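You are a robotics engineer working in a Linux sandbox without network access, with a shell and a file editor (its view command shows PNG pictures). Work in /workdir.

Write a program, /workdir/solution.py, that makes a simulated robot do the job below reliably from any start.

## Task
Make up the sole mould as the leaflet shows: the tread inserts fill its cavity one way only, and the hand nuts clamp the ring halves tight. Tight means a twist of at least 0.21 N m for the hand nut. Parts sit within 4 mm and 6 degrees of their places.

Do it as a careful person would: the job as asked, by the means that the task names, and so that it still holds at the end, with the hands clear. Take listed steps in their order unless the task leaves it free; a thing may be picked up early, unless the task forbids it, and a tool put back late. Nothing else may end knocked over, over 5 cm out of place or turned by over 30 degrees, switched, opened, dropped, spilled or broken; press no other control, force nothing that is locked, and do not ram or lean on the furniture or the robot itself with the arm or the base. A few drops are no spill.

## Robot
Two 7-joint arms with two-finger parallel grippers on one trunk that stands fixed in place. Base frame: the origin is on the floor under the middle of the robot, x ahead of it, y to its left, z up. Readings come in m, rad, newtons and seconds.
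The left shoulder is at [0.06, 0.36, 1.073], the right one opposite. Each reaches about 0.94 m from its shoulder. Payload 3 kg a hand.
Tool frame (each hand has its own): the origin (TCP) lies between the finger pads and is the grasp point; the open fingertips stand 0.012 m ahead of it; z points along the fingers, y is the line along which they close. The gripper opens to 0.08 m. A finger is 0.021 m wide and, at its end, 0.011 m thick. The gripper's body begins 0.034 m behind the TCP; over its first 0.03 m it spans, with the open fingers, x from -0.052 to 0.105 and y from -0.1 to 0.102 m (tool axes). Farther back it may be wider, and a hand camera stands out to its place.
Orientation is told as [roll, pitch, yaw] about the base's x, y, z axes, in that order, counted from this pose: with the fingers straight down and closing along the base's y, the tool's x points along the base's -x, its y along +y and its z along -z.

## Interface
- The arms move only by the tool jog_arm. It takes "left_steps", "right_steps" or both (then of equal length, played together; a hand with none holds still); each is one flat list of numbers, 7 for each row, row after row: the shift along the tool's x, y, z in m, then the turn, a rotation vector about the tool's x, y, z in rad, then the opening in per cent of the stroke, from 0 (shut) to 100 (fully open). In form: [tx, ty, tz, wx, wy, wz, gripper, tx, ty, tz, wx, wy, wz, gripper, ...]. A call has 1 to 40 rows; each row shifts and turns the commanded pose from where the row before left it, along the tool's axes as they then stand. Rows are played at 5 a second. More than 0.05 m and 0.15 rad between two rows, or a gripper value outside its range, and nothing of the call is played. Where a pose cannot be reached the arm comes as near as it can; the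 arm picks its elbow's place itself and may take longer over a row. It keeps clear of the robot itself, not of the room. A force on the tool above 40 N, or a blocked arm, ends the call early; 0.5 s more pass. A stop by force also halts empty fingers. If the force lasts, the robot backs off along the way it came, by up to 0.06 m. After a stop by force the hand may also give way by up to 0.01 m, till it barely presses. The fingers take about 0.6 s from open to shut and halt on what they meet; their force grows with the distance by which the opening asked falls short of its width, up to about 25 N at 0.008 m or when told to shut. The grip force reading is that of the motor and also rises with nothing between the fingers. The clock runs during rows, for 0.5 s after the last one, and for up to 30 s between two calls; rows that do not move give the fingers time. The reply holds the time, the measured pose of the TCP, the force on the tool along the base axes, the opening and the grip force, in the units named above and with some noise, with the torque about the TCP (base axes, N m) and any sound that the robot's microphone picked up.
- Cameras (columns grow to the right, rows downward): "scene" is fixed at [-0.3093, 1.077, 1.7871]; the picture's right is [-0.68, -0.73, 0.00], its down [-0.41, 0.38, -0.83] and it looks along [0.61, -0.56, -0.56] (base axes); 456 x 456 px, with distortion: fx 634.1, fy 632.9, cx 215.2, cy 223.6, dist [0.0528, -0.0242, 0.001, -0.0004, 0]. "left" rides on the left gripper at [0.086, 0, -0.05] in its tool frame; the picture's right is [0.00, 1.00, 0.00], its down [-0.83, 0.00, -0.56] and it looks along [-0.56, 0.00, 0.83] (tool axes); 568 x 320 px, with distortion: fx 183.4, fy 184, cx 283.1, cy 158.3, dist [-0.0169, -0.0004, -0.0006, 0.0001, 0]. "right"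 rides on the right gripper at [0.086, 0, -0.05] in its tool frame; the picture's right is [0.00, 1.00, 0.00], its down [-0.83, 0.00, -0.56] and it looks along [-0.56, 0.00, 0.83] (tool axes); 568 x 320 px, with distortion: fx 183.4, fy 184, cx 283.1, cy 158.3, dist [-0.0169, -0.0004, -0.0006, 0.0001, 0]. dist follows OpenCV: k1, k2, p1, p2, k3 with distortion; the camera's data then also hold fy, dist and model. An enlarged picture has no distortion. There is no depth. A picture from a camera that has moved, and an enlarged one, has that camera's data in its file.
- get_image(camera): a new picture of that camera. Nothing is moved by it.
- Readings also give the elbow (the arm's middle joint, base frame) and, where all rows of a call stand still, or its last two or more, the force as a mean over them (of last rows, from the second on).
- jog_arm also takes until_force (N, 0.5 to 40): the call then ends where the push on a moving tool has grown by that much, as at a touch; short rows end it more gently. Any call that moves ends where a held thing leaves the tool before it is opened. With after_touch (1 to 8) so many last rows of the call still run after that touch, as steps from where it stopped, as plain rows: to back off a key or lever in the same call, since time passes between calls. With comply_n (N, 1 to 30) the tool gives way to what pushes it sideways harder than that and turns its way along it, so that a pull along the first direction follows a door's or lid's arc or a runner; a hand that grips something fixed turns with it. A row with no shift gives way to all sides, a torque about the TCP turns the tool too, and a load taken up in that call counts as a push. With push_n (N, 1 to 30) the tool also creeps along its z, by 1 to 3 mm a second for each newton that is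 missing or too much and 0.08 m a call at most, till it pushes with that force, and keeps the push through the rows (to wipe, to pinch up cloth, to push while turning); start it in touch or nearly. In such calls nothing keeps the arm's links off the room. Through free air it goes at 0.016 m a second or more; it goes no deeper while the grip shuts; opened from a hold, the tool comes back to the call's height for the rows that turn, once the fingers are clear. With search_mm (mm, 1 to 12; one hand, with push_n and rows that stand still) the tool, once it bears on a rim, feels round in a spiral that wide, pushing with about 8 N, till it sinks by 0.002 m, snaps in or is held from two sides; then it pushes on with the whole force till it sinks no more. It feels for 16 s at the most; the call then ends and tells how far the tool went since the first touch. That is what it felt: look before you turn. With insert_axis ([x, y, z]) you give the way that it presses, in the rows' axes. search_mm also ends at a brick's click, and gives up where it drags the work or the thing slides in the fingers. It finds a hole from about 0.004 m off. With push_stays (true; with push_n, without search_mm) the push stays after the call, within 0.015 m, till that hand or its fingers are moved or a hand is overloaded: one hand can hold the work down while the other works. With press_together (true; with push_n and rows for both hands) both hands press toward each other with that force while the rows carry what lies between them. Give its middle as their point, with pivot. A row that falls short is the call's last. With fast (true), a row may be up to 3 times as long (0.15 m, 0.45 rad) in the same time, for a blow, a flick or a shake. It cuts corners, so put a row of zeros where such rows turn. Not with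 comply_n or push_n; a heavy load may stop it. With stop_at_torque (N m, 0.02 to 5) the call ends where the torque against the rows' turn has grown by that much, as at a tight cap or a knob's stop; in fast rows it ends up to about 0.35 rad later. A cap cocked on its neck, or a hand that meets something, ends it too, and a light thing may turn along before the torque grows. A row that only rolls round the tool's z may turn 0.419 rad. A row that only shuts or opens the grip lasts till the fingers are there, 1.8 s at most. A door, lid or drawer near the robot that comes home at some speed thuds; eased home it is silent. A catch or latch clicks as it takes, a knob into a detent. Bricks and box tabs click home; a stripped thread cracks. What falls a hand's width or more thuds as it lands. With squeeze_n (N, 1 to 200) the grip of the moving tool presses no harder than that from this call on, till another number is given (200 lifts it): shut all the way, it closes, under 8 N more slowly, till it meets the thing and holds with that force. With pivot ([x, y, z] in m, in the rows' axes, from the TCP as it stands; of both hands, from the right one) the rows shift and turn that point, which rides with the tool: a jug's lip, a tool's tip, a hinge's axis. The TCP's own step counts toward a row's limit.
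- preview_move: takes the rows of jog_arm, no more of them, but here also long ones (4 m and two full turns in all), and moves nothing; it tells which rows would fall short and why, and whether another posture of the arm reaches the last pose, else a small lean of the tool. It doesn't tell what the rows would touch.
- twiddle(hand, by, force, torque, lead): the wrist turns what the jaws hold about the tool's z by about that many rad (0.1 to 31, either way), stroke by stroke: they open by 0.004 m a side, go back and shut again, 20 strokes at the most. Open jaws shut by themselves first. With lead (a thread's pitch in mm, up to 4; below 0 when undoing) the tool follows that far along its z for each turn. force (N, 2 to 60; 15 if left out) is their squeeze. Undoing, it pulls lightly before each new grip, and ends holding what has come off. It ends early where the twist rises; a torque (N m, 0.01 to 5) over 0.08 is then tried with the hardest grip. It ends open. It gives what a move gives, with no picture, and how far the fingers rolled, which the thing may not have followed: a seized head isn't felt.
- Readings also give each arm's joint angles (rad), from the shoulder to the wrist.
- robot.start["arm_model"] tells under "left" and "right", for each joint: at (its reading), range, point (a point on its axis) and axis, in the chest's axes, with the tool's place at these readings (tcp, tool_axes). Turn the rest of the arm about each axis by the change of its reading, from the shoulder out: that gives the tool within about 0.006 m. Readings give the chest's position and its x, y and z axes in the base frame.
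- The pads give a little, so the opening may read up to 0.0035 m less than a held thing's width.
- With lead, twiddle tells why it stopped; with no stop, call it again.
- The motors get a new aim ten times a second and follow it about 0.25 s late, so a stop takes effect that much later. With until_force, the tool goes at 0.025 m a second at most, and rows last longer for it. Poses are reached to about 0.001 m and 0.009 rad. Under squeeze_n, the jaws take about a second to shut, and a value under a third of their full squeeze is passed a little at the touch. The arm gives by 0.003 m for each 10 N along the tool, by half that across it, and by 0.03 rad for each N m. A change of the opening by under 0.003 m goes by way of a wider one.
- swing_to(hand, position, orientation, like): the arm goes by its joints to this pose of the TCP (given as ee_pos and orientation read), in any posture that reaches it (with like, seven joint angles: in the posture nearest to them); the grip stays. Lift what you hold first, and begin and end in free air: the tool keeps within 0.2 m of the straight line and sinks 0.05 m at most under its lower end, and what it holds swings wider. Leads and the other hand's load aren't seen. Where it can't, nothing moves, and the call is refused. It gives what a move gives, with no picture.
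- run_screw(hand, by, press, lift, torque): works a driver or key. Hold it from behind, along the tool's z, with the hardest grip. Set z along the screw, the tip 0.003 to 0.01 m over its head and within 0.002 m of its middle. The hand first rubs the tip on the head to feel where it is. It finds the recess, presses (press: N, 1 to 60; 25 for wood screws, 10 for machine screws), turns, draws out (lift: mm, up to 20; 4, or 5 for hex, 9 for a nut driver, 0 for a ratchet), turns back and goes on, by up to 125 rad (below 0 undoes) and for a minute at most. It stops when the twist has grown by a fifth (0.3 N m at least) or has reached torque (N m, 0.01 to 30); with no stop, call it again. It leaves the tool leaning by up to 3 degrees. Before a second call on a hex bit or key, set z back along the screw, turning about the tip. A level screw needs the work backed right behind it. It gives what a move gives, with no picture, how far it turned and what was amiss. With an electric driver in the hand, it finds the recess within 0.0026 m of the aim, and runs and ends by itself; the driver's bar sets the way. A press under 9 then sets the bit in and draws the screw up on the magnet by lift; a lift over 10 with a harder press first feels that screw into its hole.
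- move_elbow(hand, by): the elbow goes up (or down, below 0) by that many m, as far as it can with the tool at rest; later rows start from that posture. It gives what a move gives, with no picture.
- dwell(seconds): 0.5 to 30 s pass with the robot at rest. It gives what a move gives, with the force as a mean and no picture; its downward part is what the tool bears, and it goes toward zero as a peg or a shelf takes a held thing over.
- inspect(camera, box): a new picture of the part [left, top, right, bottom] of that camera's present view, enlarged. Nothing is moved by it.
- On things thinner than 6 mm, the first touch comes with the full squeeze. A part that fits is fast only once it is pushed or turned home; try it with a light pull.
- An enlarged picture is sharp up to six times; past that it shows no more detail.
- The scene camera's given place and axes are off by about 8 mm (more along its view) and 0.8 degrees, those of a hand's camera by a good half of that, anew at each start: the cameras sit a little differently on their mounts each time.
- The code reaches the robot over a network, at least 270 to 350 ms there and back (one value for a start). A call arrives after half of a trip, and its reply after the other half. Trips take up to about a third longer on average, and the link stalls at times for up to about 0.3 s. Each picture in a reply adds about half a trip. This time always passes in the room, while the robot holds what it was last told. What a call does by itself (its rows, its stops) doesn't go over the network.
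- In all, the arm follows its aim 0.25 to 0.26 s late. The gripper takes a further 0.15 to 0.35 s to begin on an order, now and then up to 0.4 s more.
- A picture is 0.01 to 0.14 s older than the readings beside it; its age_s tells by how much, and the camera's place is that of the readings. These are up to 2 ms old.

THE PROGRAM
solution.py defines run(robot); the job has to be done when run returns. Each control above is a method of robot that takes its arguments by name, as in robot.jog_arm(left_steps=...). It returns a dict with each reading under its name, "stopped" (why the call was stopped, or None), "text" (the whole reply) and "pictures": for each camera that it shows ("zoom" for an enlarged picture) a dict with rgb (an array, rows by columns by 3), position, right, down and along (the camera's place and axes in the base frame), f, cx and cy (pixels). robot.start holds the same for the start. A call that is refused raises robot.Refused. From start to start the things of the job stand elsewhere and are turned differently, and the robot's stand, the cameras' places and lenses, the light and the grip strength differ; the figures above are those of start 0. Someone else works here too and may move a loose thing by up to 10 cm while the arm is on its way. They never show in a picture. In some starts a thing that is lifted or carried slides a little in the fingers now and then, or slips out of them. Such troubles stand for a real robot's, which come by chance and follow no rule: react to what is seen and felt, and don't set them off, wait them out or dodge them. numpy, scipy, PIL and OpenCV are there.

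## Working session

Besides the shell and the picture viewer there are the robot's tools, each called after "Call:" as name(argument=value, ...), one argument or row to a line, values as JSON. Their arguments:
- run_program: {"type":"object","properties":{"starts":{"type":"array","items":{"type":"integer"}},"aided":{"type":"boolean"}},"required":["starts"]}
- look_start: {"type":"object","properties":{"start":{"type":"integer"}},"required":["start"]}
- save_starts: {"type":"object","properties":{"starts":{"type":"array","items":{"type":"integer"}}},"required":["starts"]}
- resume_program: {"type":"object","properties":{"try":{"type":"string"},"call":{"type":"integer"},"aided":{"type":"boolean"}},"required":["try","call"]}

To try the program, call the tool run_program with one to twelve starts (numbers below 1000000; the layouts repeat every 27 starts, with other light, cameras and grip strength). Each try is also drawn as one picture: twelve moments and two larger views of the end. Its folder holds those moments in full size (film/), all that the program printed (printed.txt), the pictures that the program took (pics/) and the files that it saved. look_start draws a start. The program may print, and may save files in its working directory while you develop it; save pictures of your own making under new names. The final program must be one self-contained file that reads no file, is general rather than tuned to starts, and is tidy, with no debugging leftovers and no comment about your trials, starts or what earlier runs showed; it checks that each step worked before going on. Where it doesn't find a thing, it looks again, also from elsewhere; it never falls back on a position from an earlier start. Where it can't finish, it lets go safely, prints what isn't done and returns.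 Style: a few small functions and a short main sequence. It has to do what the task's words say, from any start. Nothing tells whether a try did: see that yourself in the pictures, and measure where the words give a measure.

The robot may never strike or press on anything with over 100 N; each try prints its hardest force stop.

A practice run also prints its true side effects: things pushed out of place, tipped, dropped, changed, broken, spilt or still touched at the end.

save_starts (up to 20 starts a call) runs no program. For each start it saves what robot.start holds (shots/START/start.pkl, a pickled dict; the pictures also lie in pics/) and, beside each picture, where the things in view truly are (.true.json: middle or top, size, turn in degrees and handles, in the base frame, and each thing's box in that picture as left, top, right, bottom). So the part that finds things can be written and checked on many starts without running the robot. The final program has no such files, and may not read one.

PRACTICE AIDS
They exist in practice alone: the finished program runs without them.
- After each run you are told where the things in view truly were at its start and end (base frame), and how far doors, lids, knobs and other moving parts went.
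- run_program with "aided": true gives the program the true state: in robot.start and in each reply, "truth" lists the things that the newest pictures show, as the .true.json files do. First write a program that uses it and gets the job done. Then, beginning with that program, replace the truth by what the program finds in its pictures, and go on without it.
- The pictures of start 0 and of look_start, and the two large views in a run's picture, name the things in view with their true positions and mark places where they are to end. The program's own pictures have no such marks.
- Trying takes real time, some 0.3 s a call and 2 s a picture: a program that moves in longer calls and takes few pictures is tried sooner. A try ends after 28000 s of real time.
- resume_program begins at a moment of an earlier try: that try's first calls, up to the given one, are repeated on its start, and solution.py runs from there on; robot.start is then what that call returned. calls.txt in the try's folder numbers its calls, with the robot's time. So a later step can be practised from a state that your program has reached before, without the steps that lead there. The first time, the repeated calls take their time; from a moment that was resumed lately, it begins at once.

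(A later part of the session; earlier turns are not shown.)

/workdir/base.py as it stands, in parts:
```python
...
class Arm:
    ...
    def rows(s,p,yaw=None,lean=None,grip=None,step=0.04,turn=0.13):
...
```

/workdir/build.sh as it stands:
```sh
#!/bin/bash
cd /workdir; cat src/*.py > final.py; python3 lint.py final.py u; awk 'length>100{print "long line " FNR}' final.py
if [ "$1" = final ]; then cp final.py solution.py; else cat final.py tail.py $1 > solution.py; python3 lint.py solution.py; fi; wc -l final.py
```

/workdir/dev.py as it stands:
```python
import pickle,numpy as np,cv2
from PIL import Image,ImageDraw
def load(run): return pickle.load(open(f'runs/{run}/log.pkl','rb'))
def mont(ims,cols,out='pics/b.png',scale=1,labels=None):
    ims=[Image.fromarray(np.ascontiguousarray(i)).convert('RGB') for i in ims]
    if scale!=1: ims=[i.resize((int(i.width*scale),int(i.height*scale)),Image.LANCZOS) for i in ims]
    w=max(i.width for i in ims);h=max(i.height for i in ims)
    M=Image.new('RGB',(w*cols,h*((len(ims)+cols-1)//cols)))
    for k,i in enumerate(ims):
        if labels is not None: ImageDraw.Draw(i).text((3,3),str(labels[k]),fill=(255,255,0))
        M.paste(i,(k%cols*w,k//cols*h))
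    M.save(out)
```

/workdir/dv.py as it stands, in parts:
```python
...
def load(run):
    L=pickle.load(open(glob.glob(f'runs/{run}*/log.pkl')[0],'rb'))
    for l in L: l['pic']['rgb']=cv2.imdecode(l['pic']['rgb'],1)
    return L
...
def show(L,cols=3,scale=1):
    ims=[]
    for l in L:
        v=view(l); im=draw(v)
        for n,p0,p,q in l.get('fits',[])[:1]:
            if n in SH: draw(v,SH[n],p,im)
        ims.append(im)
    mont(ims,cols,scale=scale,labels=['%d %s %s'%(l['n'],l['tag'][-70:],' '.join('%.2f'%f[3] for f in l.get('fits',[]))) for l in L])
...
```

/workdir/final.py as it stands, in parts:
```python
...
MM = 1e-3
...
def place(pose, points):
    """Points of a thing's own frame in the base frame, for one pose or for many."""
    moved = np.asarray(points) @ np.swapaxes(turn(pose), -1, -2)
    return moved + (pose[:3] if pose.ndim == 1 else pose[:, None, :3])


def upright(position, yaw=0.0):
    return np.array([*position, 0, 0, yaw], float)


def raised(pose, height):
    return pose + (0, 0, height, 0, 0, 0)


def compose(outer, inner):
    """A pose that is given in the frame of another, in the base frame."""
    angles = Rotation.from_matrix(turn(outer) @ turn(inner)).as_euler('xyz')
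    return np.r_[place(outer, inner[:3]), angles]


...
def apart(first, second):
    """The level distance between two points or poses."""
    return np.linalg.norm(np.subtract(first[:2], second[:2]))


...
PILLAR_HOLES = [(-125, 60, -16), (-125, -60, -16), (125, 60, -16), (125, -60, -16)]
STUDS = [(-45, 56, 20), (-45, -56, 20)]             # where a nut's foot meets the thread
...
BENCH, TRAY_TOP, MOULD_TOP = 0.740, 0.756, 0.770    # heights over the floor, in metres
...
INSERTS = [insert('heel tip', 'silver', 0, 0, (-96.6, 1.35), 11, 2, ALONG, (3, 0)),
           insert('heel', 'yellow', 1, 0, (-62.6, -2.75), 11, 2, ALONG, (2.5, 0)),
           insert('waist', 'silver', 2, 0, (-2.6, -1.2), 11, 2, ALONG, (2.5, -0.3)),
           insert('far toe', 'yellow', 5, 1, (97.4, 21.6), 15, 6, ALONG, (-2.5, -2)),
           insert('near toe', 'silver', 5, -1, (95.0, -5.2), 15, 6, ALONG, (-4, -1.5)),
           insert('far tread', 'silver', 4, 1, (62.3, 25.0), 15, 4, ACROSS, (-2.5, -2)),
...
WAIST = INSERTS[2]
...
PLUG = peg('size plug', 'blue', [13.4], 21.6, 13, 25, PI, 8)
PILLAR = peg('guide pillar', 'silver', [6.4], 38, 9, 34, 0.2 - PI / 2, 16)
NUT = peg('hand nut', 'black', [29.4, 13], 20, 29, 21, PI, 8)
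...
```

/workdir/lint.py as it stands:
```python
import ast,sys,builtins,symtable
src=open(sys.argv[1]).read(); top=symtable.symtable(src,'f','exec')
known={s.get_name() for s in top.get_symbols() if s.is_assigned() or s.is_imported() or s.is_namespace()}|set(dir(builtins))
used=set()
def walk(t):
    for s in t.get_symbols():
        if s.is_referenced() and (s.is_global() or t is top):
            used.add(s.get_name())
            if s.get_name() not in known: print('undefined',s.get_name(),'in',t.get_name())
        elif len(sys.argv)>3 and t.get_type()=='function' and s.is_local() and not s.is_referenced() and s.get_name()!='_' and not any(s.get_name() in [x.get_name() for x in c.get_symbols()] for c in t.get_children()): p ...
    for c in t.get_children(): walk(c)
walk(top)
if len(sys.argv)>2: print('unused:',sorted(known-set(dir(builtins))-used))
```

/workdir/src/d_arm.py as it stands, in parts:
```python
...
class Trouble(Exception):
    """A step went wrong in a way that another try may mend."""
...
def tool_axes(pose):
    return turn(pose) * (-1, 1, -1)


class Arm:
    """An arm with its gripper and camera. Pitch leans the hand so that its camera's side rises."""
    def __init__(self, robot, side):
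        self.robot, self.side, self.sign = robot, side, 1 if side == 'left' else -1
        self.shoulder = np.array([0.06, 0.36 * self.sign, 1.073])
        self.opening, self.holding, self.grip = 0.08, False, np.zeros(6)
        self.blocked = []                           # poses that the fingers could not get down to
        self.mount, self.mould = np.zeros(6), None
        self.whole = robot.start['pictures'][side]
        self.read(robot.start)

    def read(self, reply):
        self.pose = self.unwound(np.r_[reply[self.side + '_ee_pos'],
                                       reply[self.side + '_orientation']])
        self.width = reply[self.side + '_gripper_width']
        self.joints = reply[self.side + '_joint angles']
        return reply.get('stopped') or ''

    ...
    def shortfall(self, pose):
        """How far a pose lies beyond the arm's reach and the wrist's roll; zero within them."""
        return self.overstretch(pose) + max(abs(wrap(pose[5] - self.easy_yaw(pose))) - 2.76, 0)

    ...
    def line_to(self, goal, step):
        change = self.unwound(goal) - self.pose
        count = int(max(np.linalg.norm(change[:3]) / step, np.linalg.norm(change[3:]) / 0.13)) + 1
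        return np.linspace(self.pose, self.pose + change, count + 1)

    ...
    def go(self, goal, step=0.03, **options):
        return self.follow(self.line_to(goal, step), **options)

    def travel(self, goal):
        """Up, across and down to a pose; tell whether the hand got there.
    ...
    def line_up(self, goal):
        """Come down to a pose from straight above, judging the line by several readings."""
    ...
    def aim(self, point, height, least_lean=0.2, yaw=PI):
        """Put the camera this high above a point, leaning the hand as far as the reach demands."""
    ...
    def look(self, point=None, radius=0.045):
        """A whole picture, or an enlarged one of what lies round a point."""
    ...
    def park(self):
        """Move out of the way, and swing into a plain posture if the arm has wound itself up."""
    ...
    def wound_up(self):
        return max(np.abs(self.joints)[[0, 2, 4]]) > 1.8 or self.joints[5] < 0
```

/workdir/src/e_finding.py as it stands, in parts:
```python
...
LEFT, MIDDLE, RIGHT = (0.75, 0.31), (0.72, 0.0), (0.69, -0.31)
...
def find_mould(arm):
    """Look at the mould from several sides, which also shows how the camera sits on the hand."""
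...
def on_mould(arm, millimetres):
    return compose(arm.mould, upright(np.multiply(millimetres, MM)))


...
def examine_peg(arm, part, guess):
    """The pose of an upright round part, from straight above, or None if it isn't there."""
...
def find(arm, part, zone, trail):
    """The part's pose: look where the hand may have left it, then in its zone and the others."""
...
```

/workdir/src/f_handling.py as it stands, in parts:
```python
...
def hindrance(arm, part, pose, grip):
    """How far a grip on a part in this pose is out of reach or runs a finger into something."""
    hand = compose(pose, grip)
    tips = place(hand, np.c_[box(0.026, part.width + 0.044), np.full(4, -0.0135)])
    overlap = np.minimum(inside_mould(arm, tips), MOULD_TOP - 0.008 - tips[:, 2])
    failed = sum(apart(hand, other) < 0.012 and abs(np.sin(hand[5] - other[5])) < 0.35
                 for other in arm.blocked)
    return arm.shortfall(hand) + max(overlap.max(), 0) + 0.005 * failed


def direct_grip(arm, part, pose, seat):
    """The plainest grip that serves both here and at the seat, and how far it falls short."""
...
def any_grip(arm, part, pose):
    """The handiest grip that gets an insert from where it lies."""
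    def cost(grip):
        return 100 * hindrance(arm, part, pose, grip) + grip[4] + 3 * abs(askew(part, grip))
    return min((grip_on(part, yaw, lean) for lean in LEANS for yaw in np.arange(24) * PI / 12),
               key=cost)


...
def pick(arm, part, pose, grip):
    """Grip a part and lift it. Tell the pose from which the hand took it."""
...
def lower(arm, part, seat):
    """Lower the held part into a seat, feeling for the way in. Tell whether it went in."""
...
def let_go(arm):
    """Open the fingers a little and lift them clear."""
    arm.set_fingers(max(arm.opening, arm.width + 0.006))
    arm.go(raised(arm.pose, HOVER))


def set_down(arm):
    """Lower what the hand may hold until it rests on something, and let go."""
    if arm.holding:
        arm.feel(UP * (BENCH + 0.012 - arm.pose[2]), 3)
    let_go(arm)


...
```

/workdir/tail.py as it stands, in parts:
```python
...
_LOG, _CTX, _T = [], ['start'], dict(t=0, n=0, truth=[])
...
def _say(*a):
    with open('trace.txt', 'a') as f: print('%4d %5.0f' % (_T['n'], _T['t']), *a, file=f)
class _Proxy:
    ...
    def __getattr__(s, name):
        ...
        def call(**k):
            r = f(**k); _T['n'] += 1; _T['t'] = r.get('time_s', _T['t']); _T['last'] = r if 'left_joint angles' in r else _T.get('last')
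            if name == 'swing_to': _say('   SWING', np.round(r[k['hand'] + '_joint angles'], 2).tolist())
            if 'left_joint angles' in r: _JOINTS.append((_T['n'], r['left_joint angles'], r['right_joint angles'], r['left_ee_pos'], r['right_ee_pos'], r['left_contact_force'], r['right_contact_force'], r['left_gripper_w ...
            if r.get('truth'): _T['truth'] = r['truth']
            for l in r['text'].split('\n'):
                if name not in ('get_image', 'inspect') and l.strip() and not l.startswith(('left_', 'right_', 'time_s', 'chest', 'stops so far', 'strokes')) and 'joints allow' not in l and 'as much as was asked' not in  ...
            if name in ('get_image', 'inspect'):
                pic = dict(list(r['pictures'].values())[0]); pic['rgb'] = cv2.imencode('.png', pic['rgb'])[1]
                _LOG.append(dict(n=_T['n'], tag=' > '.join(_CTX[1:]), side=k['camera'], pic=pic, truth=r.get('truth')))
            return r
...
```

```bash
cd /workdir; grep -n "near toe" runs/031_start3/trace.txt | cut -c1-220 | head -30; grep -n SLIP runs/031*/trace.txt | cut -c1-330; for s in 3 9 17; do echo == $s; sed -n '/put:red ring half DONE/,$p' runs/031_start$s/trace.txt | cut -c1-200; done
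```

```text
43: 211   377         examine_plate:near toe insert 0.79 0.12 0.18 0.28 0.28
44: 211   377       find:near toe insert (615.9 290.3 740.0 | 0.0 0.0 -134.0) [([0.61, 0.288, 0.75], -135.0, 0)]
45: 214   385           locate near toe insert (1.8 0.8 0.0 | 0.0 0.0 -1.0) q 0.69
46: 219   396         pick:near toe insert grip (0.0 1.1 22.4 | 0.0 0.0 90.0) short 2.9 w 14.8 askew 0.00
48: 221   400         lower:near toe insert TROUBLE it slipped out of the fingers (645.4 123.7 846.8 | 0.2 0.1 -25.8) w 0.0
50: 238   423         locate near toe insert (0.4 0.5 -10.5 | 14.3 4.9 2.4) q 0.31
51: 238   423         locate near toe insert (0.2 3.3 -2.6 | 0.0 0.0 -0.0) q 0.22
52: 238   423       sits:near toe insert False [([0.692, 0.21, 0.749], 79.0, 90)]
53: 244   432         look_near:near toe insert None [([0.692, 0.21, 0.749], 79.0, 90)]
54: 250   452         look_near:near toe insert None [([0.692, 0.21, 0.749], 79.0, 90)]
55: 256   472         look_near:near toe insert None [([0.692, 0.21, 0.749], 79.0, 90)]
56: 260   489         examine_plate:near toe insert 0.17
57: 261   489         examine_plate:near toe insert 0.34
58: 262   489         examine_plate:near toe insert 0.26
59: 263   489         examine_plate:near toe insert 0.23
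60: 267   497         examine_plate:near toe insert 0.25
61: 268   497         examine_plate:near toe insert 0.25
62: 269   497         examine_plate:near toe insert 0.24
63: 273   502         examine_plate:near toe insert 0.21
64: 274   502         examine_plate:near toe insert 0.00
65: 274   502       find:near toe insert None [([0.692, 0.21, 0.749], 79.0, 90)]
66: 280   511         locate near toe insert (-0.0 -1.4 0.0 | 3.0 16.0 2.1) q 0.41
67: 280   511         locate near toe insert (-0.7 -2.5 -4.9 | 0.0 0.0 2.9) q 0.38
68: 280   511       sits:near toe insert False [([0.692, 0.21, 0.749], 79.0, 90)]
69: 286   520         look_near:near toe insert None [([0.692, 0.21, 0.749], 79.0, 90)]
70: 292   540         look_near:near toe insert None [([0.692, 0.21, 0.749], 79.0, 90)]
71: 298   559         look_near:near toe insert None [([0.692, 0.21, 0.749], 79.0, 90)]
72: 302   576         examine_plate:near toe insert 0.00
73: 303   576         examine_plate:near toe insert 0.34
74: 304   576         examine_plate:near toe insert 0.23
runs/031_start12/trace.txt:95: 405   736    SLIP [('ball insert', [0.699, 0.317, 0.75], -12.0, 0)]
runs/031_start3/trace.txt:49: 232   416    SLIP [('heel tip insert', [0.69, 0.099, 0.77], -90.0, 0), ('toe insert', [0.692, 0.21, 0.749], 79.0, 90)]
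runs/031_start9/trace.txt:120: 478   919    SLIP [('ball insert', [0.698, 0.323, 0.75], 24.0, 0)]
runs/031_start9/trace.txt:224: 843  1579    SLIP [('heel insert', [0.69, 0.062, 0.77], -90.0, 0), ('waist insert', [0.69, 0.018, 0.77], -91.0, 0), ('size plug', [0.69, 0.029, 0.771], -89.0, 0), ('guide pillar', [0.75, 0.125, 0.773], -91.0, 1), ('guide pillar', [0.629, 0.125, 0.773], -89.0, 3), ('guide pillar', [0.75, -0.125, 0.7
== 3
 708  1258     put:red ring half DONE
 714  1268           locate hand nut (0.9 2.2 0.0 | 0.0 0.0 0.0) q 0.85
 714  1268       find:hand nut (648.4 -263.3 756.0 | 0.0 0.0 -90.0) []
 717  1273       coloured 0.97
 721  1284         pick:hand nut grip (-0.7 0.0 20.5 | 0.0 0.0 180.0) short -0.5 w 28.8 askew 0.00
 733  1303           feel {} [ 0.7 -1.5  0.1] F [ 3.3 -0.7  0.3]
 734  1370    !! fingers rolled: 18.675
 735  1435    !! fingers rolled: 15.533
 736  1485    !! fingers rolled: 6.545
 736  1485    !! stopped: the twist at the wrist rose to the torque asked for
 736  1485         twist True(746.7 45.9 803.4 | 0.1 0.3 89.8)
 744  1502         reach_nut 0.8027(745.8 45.0 805.4 | 0.2 -0.1 89.8)
 745  1515    !! fingers rolled: 0.017
 745  1515    !! stopped: the twist at the wrist rose to the torque asked for
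 745  1515         twist True(746.3 45.2 805.5 | 0.2 -0.1 85.2)
 747  1518       fastened True
 747  1518     put:hand nut DONE
 753  1526           locate hand nut (-0.8 0.3 0.0 | 0.0 0.0 0.0) q 0.83
 753  1526       find:hand nut (654.0 -356.9 756.0 | 0.0 0.0 -90.0) []
 756  1532       coloured 0.00
 756  1532         pick:hand nut TROUBLE it is no longer where it was seen (652.2 -355.9 831.6 | 0.2 -0.1 90.1) w 43.3
 761  1548         reach_nut None(632.7 45.9 800.3 | 0.1 -0.1 90.1)
 761  1548       fastened False
 768  1558         look_near:hand nut None []
 774  1584           locate hand nut (1.1 1.2 0.0 | 0.0 0.0 0.0) q 0.85
 774  1584       find:hand nut (642.3 -273.1 756.0 | 0.0 0.0 -90.0) []
 777  1590       coloured 0.89
 781  1601         pick:hand nut grip (-1.0 0.0 20.0 | 0.0 0.0 180.0) short -1.0 w 29.0 askew 0.00
 789  1616           feel {} [-0.1 -0.3 -1. ] F [-0.3 -1.1 -0.8]
 790  1684    !! fingers rolled: 18.675
 791  1750    !! fingers rolled: 15.882
 792  1810    !! fingers rolled: 7.522
 792  1810    !! stopped: the twist at the wrist rose to the torque asked for
 792  1810         twist True(634.0 43.7 803.0 | -0.5 -1.3 78.0)
 800  1828         reach_nut 0.8017(634.2 42.6 803.2 | -0.1 -0.1 90.4)
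 801  1841    !! fingers rolled: 0.035
 801  1841    !! stopped: the twist at the wrist rose to the torque asked for
 801  1841         twist True(633.5 43.7 804.0 | 0.2 0.1 79.1)
 803  1844       fastened True
 803  1844     put:hand nut DONE
== 9
 800  1509     put:red ring half DONE
 806  1519           locate hand nut (-1.0 4.4 0.0 | 0.0 0.0 0.0) q 0.86
 806  1519       find:hand nut (629.6 -264.1 756.0 | 0.0 0.0 -90.0) []
 809  1524       coloured 0.94
 813  1536         pick:hand nut grip (1.0 0.0 19.3 | 0.0 0.0 180.0) short -1.7 w 28.8 askew 0.00
 829  1557           feel {} [ 0.4  1.6 14.5] F [-0.7 -0.2  0.2]
 830  1560           press {'comply_n': 1} [-0.8  1.   7. ] F [ 1.6 -0.1 13.6]
 831  1564    !! the right tool went since the first touch: [0.0001, 0.0001, -0.0001]
 831  1564    !! stopped in row 12 (right hand): it sank and bears again, or is held from two sides; the commanded pose is now the measured one
 831  1564           press {'search_mm': 3} [-0.7  1.   6.9] F [-0.8  0.4  0.7]
 832  1565    !! stopped in row 1 (right hand): the held thing left the tool; the commanded pose is now the measured one
 832  1565         lower:hand nut TROUBLE it slipped out of the fingers (747.4 48.7 853.2 | -0.2 -0.3 90.1) w 0.0
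 843  1579    SLIP [('heel insert', [0.69, 0.062, 0.77], -90.0, 0), ('waist insert', [0.69, 0.018, 0.77], -91.0, 0), ('size plug', [0.69, 0.029, 0.771], -89.0, 0), ('guide pillar', [0.75, 0.125, 0.773
 849  1596         reach_nut 0.8095(748.6 45.5 810.7 | -0.1 -0.1 90.1)
 850  1666    !! fingers rolled: 18.5
 851  1734    !! fingers rolled: 15.708
 852  1772    !! fingers rolled: 4.311
 852  1772    !! stopped: the twist at the wrist rose to the torque asked for
 852  1772         twist True(745.8 46.5 803.9 | 0.3 0.2 36.0)
 860  1790         reach_nut 0.8014(743.4 45.4 803.2 | -0.1 0.0 90.1)
 861  1803    !! fingers rolled: 0.017
 861  1803    !! stopped: the twist at the wrist rose to the torque asked for
 861  1803         twist True(744.7 45.6 802.8 | 0.1 -0.1 86.2)
 863  1806       fastened True
 863  1806     put:hand nut DONE
 869  1815           locate hand nut (0.9 1.5 0.0 | 0.0 0.0 0.0) q 0.88
 869  1815       find:hand nut (637.7 -352.3 756.0 | 0.0 0.0 -90.0) []
 872  1820       coloured 0.85
 876  1831         pick:hand nut grip (1.0 0.0 20.2 | 0.0 0.0 180.0) short -0.8 w 29.0 askew 0.00
 888  1850           feel {} [0.7 0.3 4.3] F [-2.1  0.5 -1.5]
 889  1853           press {'comply_n': 1} [ 0.6  1.5 -2.8] F [-2.2  0.5 13.9]
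 890  1924    !! fingers rolled: 18.675
 891  1991    !! fingers rolled: 15.708
 892  2030    !! fingers rolled: 3.752
 892  2030    !! stopped: the twist at the wrist rose to the torque asked for
 892  2030         twist True(634.0 44.9 796.8 | 0.2 0.3 58.0)
 900  2048         reach_nut 0.8021(634.1 43.4 804.2 | -0.1 -0.3 90.1)
 901  2062    !! fingers rolled: 0.035
 901  2062    !! stopped: the twist at the wrist rose to the torque asked for
 901  2062         twist True(634.6 43.3 804.2 | -0.2 -0.5 84.1)
 903  2064       fastened True
 903  2064     put:hand nut DONE
== 17
 696  1271     put:red ring half DONE
 702  1280           locate hand nut (0.4 2.0 0.0 | 0.0 0.0 0.0) q 0.83
 702  1280       find:hand nut (637.5 -269.5 756.0 | 0.0 0.0 -90.0) []
 705  1285       coloured 0.97
 709  1297         pick:hand nut grip (-0.8 0.0 18.9 | 0.0 0.0 180.0) short -2.1 w 28.5 askew 0.00
 725  1320           feel {} [-0.2  0.1  6.5] F [-0.7  0.2 -0.5]
 726  1324           press {'comply_n': 1} [-0.3 -0.5  1.2] F [-1.8 -0.4 14.6]
 727  1330    !! stopped: the force on the tool passed its limit at 46 N (the readings are from after the stop); the commanded pose is now the measured one
 727  1330    !! fingers rolled: 1.955
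 727  1330         twist False(747.2 45.1 808.1 | -0.2 -0.5 -67.1)
 735  1352         reach_nut 0.8085(746.3 45.8 808.4 | -0.2 -0.1 90.1)
 736  1420    !! fingers rolled: 18.5
 737  1486    !! fingers rolled: 15.708
 738  1530    !! fingers rolled: 3.211
 738  1530    !! stopped: the twist at the wrist rose to the torque asked for
 738  1530         twist True(745.8 46.5 802.7 | -0.1 0.5 101.2)
 746  1549         reach_nut 0.8022(747.2 47.0 801.2 | -0.2 -0.1 90.1)
 747  1563    !! fingers rolled: 0.192
 747  1563    !! stopped: the twist at the wrist rose to the torque asked for
 747  1563         twist True(745.7 44.8 801.0 | 0.0 0.0 77.5)
 749  1566       fastened True
 749  1566     put:hand nut DONE
 755  1576           locate hand nut (0.7 0.7 0.0 | 0.0 0.0 0.0) q 0.86
 755  1576       find:hand nut (649.7 -359.4 756.0 | 0.0 0.0 -90.0) []
 758  1581       coloured 0.83
 762  1593         pick:hand nut grip (-1.6 0.0 20.8 | 0.0 0.0 180.0) short -0.2 w 28.1 askew 0.00
 770  1608           feel {} [-0.7  0.2  0.1] F [-0.1  1.2 -1.3]
 771  1675    !! fingers rolled: 18.675
 772  1740    !! fingers rolled: 15.708
 773  1786    !! fingers rolled: 3.63
 773  1786    !! stopped: the twist at the wrist rose to the torque asked for
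 773  1786         twist True(633.6 45.0 802.7 | -0.2 -0.7 126.2)
 781  1804         reach_nut 0.8016(635.0 44.3 800.5 | 0.0 0.1 90.2)
 782  1818    !! fingers rolled: 0.017
 782  1818    !! stopped: the twist at the wrist rose to the torque asked for
 782  1818         twist True(633.9 44.8 800.3 | 0.1 -0.1 88.1)
 784  1820       fastened True
 784  1820     put:hand nut DONE
```

```bash
cd /workdir && grep -n "force\b\|stopped" runs/031_start17/trace.txt | grep -v "push\b" | cut -c1-220 | head -20; grep -h "coloured" runs/031*/trace.txt | awk '{printf "%s ", $4}'; echo; grep -n "far ball" runs/031_start9/trace.txt | cut -c1-220; grep -n "plug" runs/031_start3/trace.txt | cut -c1-200
```

```text
118: 480   895    !! stopped in row 12 (right hand): it sank and bears again, or is held from two sides; the commanded pose is now the measured one
189: 727  1330    !! stopped: the force on the tool passed its limit at 46 N (the readings are from after the stop); the commanded pose is now the measured one
196: 738  1530    !! stopped: the twist at the wrist rose to the torque asked for
200: 747  1563    !! stopped: the twist at the wrist rose to the torque asked for
212: 773  1786    !! stopped: the twist at the wrist rose to the torque asked for
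216: 782  1818    !! stopped: the twist at the wrist rose to the torque asked for
0.69 0.87 0.95 0.83 0.92 0.80 0.79 0.97 0.83 0.83 0.97 0.00 0.89 0.52 0.93 0.92 0.54 0.94 0.85 
79: 334   601         examine_plate:far ball insert 0.89 0.30 0.17 0.52
80: 334   601       find:far ball insert (608.7 195.5 740.0 | 0.0 0.0 -13.7) [([0.609, 0.197, 0.75], -14.0, 0)]
82: 340   613           locate far ball insert (0.6 -0.4 0.0 | 0.0 0.0 -0.3) q 0.82
83: 343   620         pick:far ball insert TROUBLE the fingers came down on something (607.9 194.9 767.6 | 0.2 -0.1 0.9) w 29.6
84: 352   635         locate far ball insert (-3.2 2.1 6.3 | -8.6 -25.3 0.8) q 0.22
85: 352   635         locate far ball insert (-2.3 4.0 3.8 | 0.0 0.0 2.0) q 0.12
86: 352   635       sits:far ball insert False [([0.609, 0.197, 0.75], -14.0, 0)]
87: 358   644         look_near:far ball insert (608.5 195.6 740.0 | 0.0 0.0 -13.8) [([0.609, 0.197, 0.75], -14.0, 0)]
88: 358   644       find:far ball insert (608.5 195.6 740.0 | 0.0 0.0 -13.8) [([0.609, 0.197, 0.75], -14.0, 0)]
90: 364   684           locate far ball insert (0.7 1.4 0.0 | 0.0 0.0 0.5) q 0.68
91: 367   692         pick:far ball insert TROUBLE the fingers came down on something (609.9 198.0 768.3 | 0.5 -0.1 46.6) w 29.8
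92: 376   708         locate far ball insert (2.9 -9.4 6.1 | 9.8 24.1 -0.9) q 0.22
93: 376   708         locate far ball insert (2.6 -10.9 -1.4 | 0.0 0.0 -4.2) q 0.22
94: 376   708       sits:far ball insert False [([0.609, 0.197, 0.75], -14.0, 0)]
95: 382   718         look_near:far ball insert (608.3 195.5 740.0 | 0.0 0.0 -13.5) [([0.609, 0.197, 0.75], -14.0, 0)]
96: 382   718       find:far ball insert (608.3 195.5 740.0 | 0.0 0.0 -13.5) [([0.609, 0.197, 0.75], -14.0, 0)]
98: 388   757           locate far ball insert (0.2 1.6 0.0 | 0.0 0.0 -0.4) q 0.72
99: 393   769         pick:far ball insert grip (-0.0 0.8 23.2 | 0.0 0.0 90.0) short 3.7 w 16.1 askew 0.00
100: 399   782       set_aside:far ball insert (700.0 320.0 740.0 | 0.0 0.0 345.0)
101: 403   788           locate far ball insert (-1.2 -1.8 0.0 | 0.0 0.0 -0.3) q 0.56
102: 408   801         pick:far ball insert grip (1.1 0.0 22.5 | 0.0 0.0 0.0) short 3.0 w 16.1 askew 0.00
106: 436   841         locate far ball insert (-1.7 -1.6 -0.5 | -0.2 0.0 -0.6) q 0.88
107: 436   841         locate far ball insert (-1.6 -1.6 -0.5 | 0.0 0.0 -0.6) q 0.88
108: 436   841       sits:far ball insert True [([0.71, -0.028, 0.77], -90.0, 0)]
109: 436   841     put:far ball insert DONE
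124: 466   853     plug_seat (688.0 29.0 760.0 | 0.0 0.0 -90.1)
125: 475   866           locate size plug (-6.2 0.4 0.0 | 0.0 0.0 0.0) q 1.00
126: 475   866       find:size plug (641.1 -307.6 756.0 | 0.0 0.0 -103.4) [([0.642, -0.307, 0.767], -104.0, 0)]
128: 482   882         pick:size plug grip (-0.3 0.0 24.1 | 0.0 0.0 180.0) short -0.9 w 12.4 askew 0.00
130: 500   909           locate size plug (-0.3 -0.0 0.0 | 0.0 0.0 0.0) q 0.70
131: 500   909       sits:size plug True [([0.688, 0.029, 0.771], -78.0, 0)]
132: 500   909     put:size plug DONE
```

```bash
cd /workdir && sed -n 124,175p runs/031_start3/trace.txt | cut -c1-200; grep -h "sits:size plug" runs/02[7-9]*/trace.txt runs/03*/trace.txt | cut -c1-120; cat > q4.py <<'EOF'
from dv import *
L=load('031_start3'); S=[l for l in L if 226<=l['n']<=232 or l['n'] in (475,500,479)]
show(S,3)
EOF
python3 q4.py
```

```text
 466   853     plug_seat (688.0 29.0 760.0 | 0.0 0.0 -90.1)
 475   866           locate size plug (-6.2 0.4 0.0 | 0.0 0.0 0.0) q 1.00
 475   866       find:size plug (641.1 -307.6 756.0 | 0.0 0.0 -103.4) [([0.642, -0.307, 0.767], -104.0, 0)]
 478   871       coloured 0.83
 482   882         pick:size plug grip (-0.3 0.0 24.1 | 0.0 0.0 180.0) short -0.9 w 12.4 askew 0.00
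 494   901           feel {} [ 1.2 -0.8  1.2] F [-0.9  0.6 -0.2]
 500   909           locate size plug (-0.3 -0.0 0.0 | 0.0 0.0 0.0) q 0.70
 500   909       sits:size plug True [([0.688, 0.029, 0.771], -78.0, 0)]
 500   909     put:size plug DONE
 503   914         locate  (-2.3 1.1 0.0 | 0.0 0.0 0.1) q 0.94
 506   919           locate guide pillar (-0.2 1.3 0.0 | 0.0 0.0 0.0) q 1.00
 506   919       find:guide pillar (697.0 -249.3 744.0 | 0.0 0.0 -89.9) 
 512   933         pick:guide pillar grip (1.0 -4.9 34.7 | 0.0 17.2 -78.5) short -0.5 w 8.6 askew 0.00
 524   954           feel {} [-0.1 -0.5  0.2] F [0.1 0.4 0. ]
 529   959           locate guide pillar (-1.2 0.2 0.0 | 0.0 0.0 0.0) q 0.98
 529   959       sits:guide pillar True 
 529   959     put:guide pillar DONE
 532   965         locate  (-2.1 1.1 0.0 | 0.0 0.0 0.1) q 0.94
 535   970           locate guide pillar (-7.1 -3.7 0.0 | 0.0 0.0 0.0) q 0.00
 538   973           locate guide pillar (-1.1 -0.1 0.0 | 0.0 0.0 0.0) q 0.98
 538   973       find:guide pillar (697.0 -293.1 744.0 | 0.0 0.0 -89.9) 
 544   987         pick:guide pillar grip (-0.3 1.3 33.3 | 0.0 0.0 -78.5) short -0.7 w 8.7 askew 0.00
 560  1012           feel {} [ 0.7  0.1 -1.5] F [-0.9  0.  -0.1]
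 565  1018           locate guide pillar (0.7 -1.1 0.0 | 0.0 0.0 0.0) q 0.98
 565  1018       sits:guide pillar True 
 565  1018     put:guide pillar DONE
 568  1024         locate  (-1.8 1.0 0.0 | 0.0 0.0 0.1) q 0.95
 571  1028           locate guide pillar (-5.4 -5.9 0.0 | 0.0 0.0 0.0) q 0.00
 574  1031           locate guide pillar (7.0 0.1 0.0 | 0.0 0.0 0.0) q 0.00
 577  1034           locate guide pillar (0.4 -1.0 0.0 | 0.0 0.0 0.0) q 1.00
 577  1034       find:guide pillar (697.9 -337.7 744.0 | 0.0 0.0 -89.9) 
 583  1048         pick:guide pillar grip (0.3 -1.6 31.4 | 0.0 0.0 -78.5) short -2.6 w 9.2 askew 0.00
 591  1060           feel {} [ 0.6  0.1 13.6] F [ 2.1  0.  -0.7]
 592  1063           press {'comply_n': 1} [ 1.8  1.5 -0.3] F [ 0.1 -0.5 14.1]
 598  1071           locate guide pillar (0.7 -0.0 0.0 | 0.0 0.0 0.0) q 1.00
 598  1071       sits:guide pillar True 
 598  1071     put:guide pillar DONE
 601  1075         locate  (-1.8 1.0 0.0 | 0.0 0.0 -0.0) q 0.94
 604  1078           locate guide pillar (7.3 -3.0 0.0 | 0.0 0.0 0.0) q 0.00
 607  1081           locate guide pillar (5.5 0.2 0.0 | 0.0 0.0 0.0) q 0.00
 610  1084           locate guide pillar (6.1 0.6 0.0 | 0.0 0.0 0.0) q 0.00
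 613  1087           locate guide pillar (-0.1 -0.5 0.0 | 0.0 0.0 0.0) q 0.98
 613  1087       find:guide pillar (697.6 -381.3 744.0 | 0.0 0.0 -90.0) 
 619  1101         pick:guide pillar grip (0.3 -1.3 34.2 | 0.0 0.0 -78.5) short 0.2 w 9.0 askew 0.00
 631  1120           feel {} [ 0.9 -0.7 -0.7] F [-0.2  0.   0.4]
 636  1126           locate guide pillar (0.4 -0.3 0.0 | 0.0 0.0 0.0) q 1.00
 636  1126       sits:guide pillar True 
 636  1126     put:guide pillar DONE
 643  1138         examine_plate:blue ring half 0.98
 643  1138       find:blue ring half (875.6 111.0 740.0 | 0.0 0.0 -90.5) [([0.905, 0.126, 0.755], -91.0, 0)]
 646  1145           locate blue ring half (1.4 -0.5 0.0 | 0.0 0.0 -0.1) q 0.91
 651  1157         pick:blue ring half grip (0.0 -5.4 27.9 | 0.0 22.9 -90.0) short 4.8 w 51.1 askew 0.00
 460   825       sits:size plug True [([0.688, 0.028, 0.771], -88.0, 0)]
 444   842       sits:size plug True [([0.689, 0.03, 0.771], -91.0, 0)]
 617  1177       sits:size plug True [([0.689, 0.03, 0.771], -91.0, 0)]
 542  1030       sits:size plug True [([0.689, 0.031, 0.771], -92.0, 0)]
 465   852       sits:size plug True [([0.689, 0.031, 0.771], -90.0, 0)]
 476   861       sits:size plug True [([0.69, 0.03, 0.771], -89.0, 0)]
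 419   758       sits:size plug True [([0.688, 0.029, 0.771], -91.0, 0)]
 698  1353       sits:size plug True [([0.689, 0.031, 0.771], -89.0, 0)]
 472   866       sits:size plug True [([0.689, 0.028, 0.771], -89.0, 0)]
 537  1046       sits:size plug True [([0.69, 0.029, 0.771], -89.0, 0)]
 586  1107       sits:size plug True [([0.688, 0.028, 0.771], -91.0, 0)]
 480   858       sits:size plug True [([0.688, 0.029, 0.771], -90.0, 0)]
 486   904       sits:size plug True [([0.688, 0.029, 0.771], -89.0, 0)]
 500   909       sits:size plug True [([0.688, 0.029, 0.771], -78.0, 0)]
 531   959       sits:size plug True [([0.689, 0.028, 0.771], -90.0, 0)]
 576  1134       sits:size plug True [([0.69, 0.029, 0.771], -89.0, 0)]
```

View /workdir/pics/b.png

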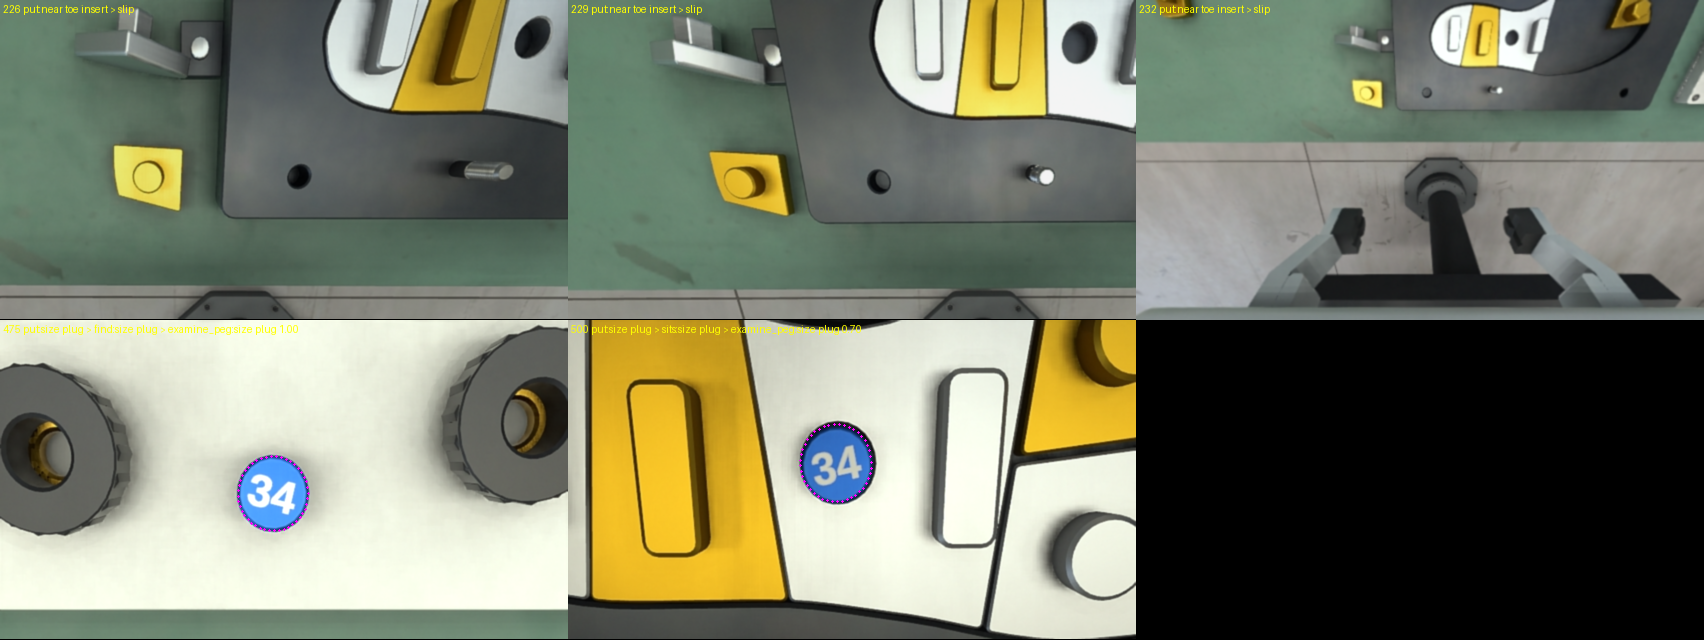

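```bash
cd /workdir && cat > x5.py <<'EOF'

_IDX={(0.044,0.059):0,(0.044,0.06):1,(0.058,0.072):2,(0.042,0.041):8,(0.035,0.043):7,(0.036,0.044):6,(0.044,0.04):5,(0.045,0.041):4,(0.04,0.033):3}
_CEN=[(-99,1.4),(-62.7,.3),(-17.5,-1.4),(101.2,23.6),(99.7,-9.2),(63.1,23.8),(63.5,-14.4),(25.6,20.4),(25.4,-18)]
def survey(arm):
    arm.opening = 0.08; arm.aim(np.array([0.72, 0.17, BENCH]), 0.3, 0.35); arm.look(); _LOG.pop()
    out = {}
    for t in _T['truth']:
        i = _IDX.get(tuple(t['size'][:2]))
        if i is not None:
            p = upright([*t['centre'][:2], t['centre'][2] - 0.0105], np.radians(t['yaw']))
            p[:3] = place(p, np.r_[np.subtract(INSERTS[i].seat[:2], _CEN[i]), 0] * MM)
            out[i] = p, t['tilt'], t['centre']
    return out
def rows_of(path):
    axes = tool_axes(path); back = np.swapaxes(axes[:-1], 1, 2)
    return np.c_[(back @ np.diff(path[:, :3], axis=0)[..., None])[..., 0], Rotation.from_matrix(back @ axes[1:]).as_rotvec(), np.zeros(len(path) - 1)]
def _run(robot):
    global approach
    left, right = Arm(robot, 'left'), Arm(robot, 'right')
    rng = np.random.default_rng(int(abs(robot.start['right_ee_pos'][0] * 1e4 + robot.start['pictures']['right']['f'] * 1e3)))
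    left.park(); find_mould(right); left.mould = right.mould
    arm = right; carries = 0
    try:
      for part, seat, n in [(PILLAR, on_mould(arm, PILLAR_HOLES[1]), 8), (PLUG, on_mould(arm, WAIST.seat), 8), (NUT, on_mould(arm, STUDS[1]), 8), (PILLAR, on_mould(arm, PILLAR_HOLES[0]), 6)]:
        trail = []
        for k in range(n):
            pose = find(arm, part, RIGHT, []) if not trail else examine_peg(arm, part, trail[0])
            if pose is None: trail = []; continue
            try:
                grip = direct_grip(arm, part, pose, seat)[0]
                pose = pick(arm, part, pose, grip); carries += 1
                arm.travel(raised(compose(seat, arm.grip), part.depth + 0.025)); arm.line_up(raised(compose(seat, arm.grip), part.depth + 0.012))
                lower(arm, part, pose); let_go(arm); trail = [pose]
            except Trouble as e:
                set_down(arm); _CTX.append('slip'); p = np.r_[arm.pose[:2], 0.76]; arm.opening = 0.08; arm.aim(p, 0.25); arm.look(); _CTX.pop()
                _say('PEGSLIP', part.name, e, [(t['centre'], t['tilt']) for t in _T['truth'] if t['name'] == part.name]); trail = []
    except Exception: _say(_tb.format_exc())
    _say('PEG CARRIES', carries)
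    right.park(); arm = left
    def approach(arm, part, pose, grip):
        if arm.wound_up(): arm.park()
        arm.opening, arm.grip = part.width + 0.016, grip
        if not arm.travel(compose(pose, raised(grip, 0.04))): raise Trouble('out of reach')
        return pose
    state = survey(arm); bad = set()
    while _T['t'] < 2100:
        ok = [i for i in state if state[i][1] < 4 and i not in bad and state[i][0][0] < 0.87 and state[i][0][2] > 0.7]
        if not ok: break
        i = rng.choice(ok); part = INSERTS[i]; pose = state[i][0]; seat = on_mould(arm, part.seat)
        try:
            if pose[1] < 0.17:
                pick(arm, part, pose, any_grip(arm, part, pose))
                spot = max((np.array([rng.uniform(0.62, 0.82), rng.uniform(0.24, 0.46), BENCH]) for _ in range(40)), key=lambda s: min(apart(s, v[0]) for v in state.values()))
                arm.travel(np.r_[spot[:2], BENCH + 0.035, 0, 0, arm.pose[5]]); set_down(arm); state = survey(arm); continue
            pick(arm, part, pose, any_grip(arm, part, pose))
            h = rng.choice([0.845, 0.812]); arm.go(raised(arm.pose, h - arm.pose[2]))
            way = np.array([0.69, 0.08, h, 0, 0, arm.pose[5] + rng.uniform(-0.8, 0.8)])
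            if arm.shortfall(way): way[5] = arm.pose[5]
            path = arm.line_to(way, 0.025); y = rng.uniform(0.12, 0.22) if rng.random() < 0.6 else rng.uniform(0.2, max(0.21, pose[1]))
            n = np.abs(path[:, 1] - y).argmin(); rows = rows_of(path)[:40]
            rows[min(max(n - 1, 0), len(rows) - 1):, 6] = (part.width + 0.005) / 0.0008
            arm.read(robot.jog_arm(left_steps=rows.ravel().tolist())); arm.holding = False
            state = survey(arm)
            _say('DROP', 'h', h, 'y %.3f' % path[n, 1], part.name, state.get(i, (0, 0, 0))[1:])
        except Trouble as e:
            if 'slipped' not in str(e): bad.add(i)
            set_down(arm); state = survey(arm)
            if 'slipped' in str(e): _say('NATURAL', part.name, state.get(i, (0, 0, 0))[1:])
        except Exception: _say(_tb.format_exc()); break
    left.park()
EOF
./build.sh x5.py
```

```text
unused: ['run']
1023 final.py
```

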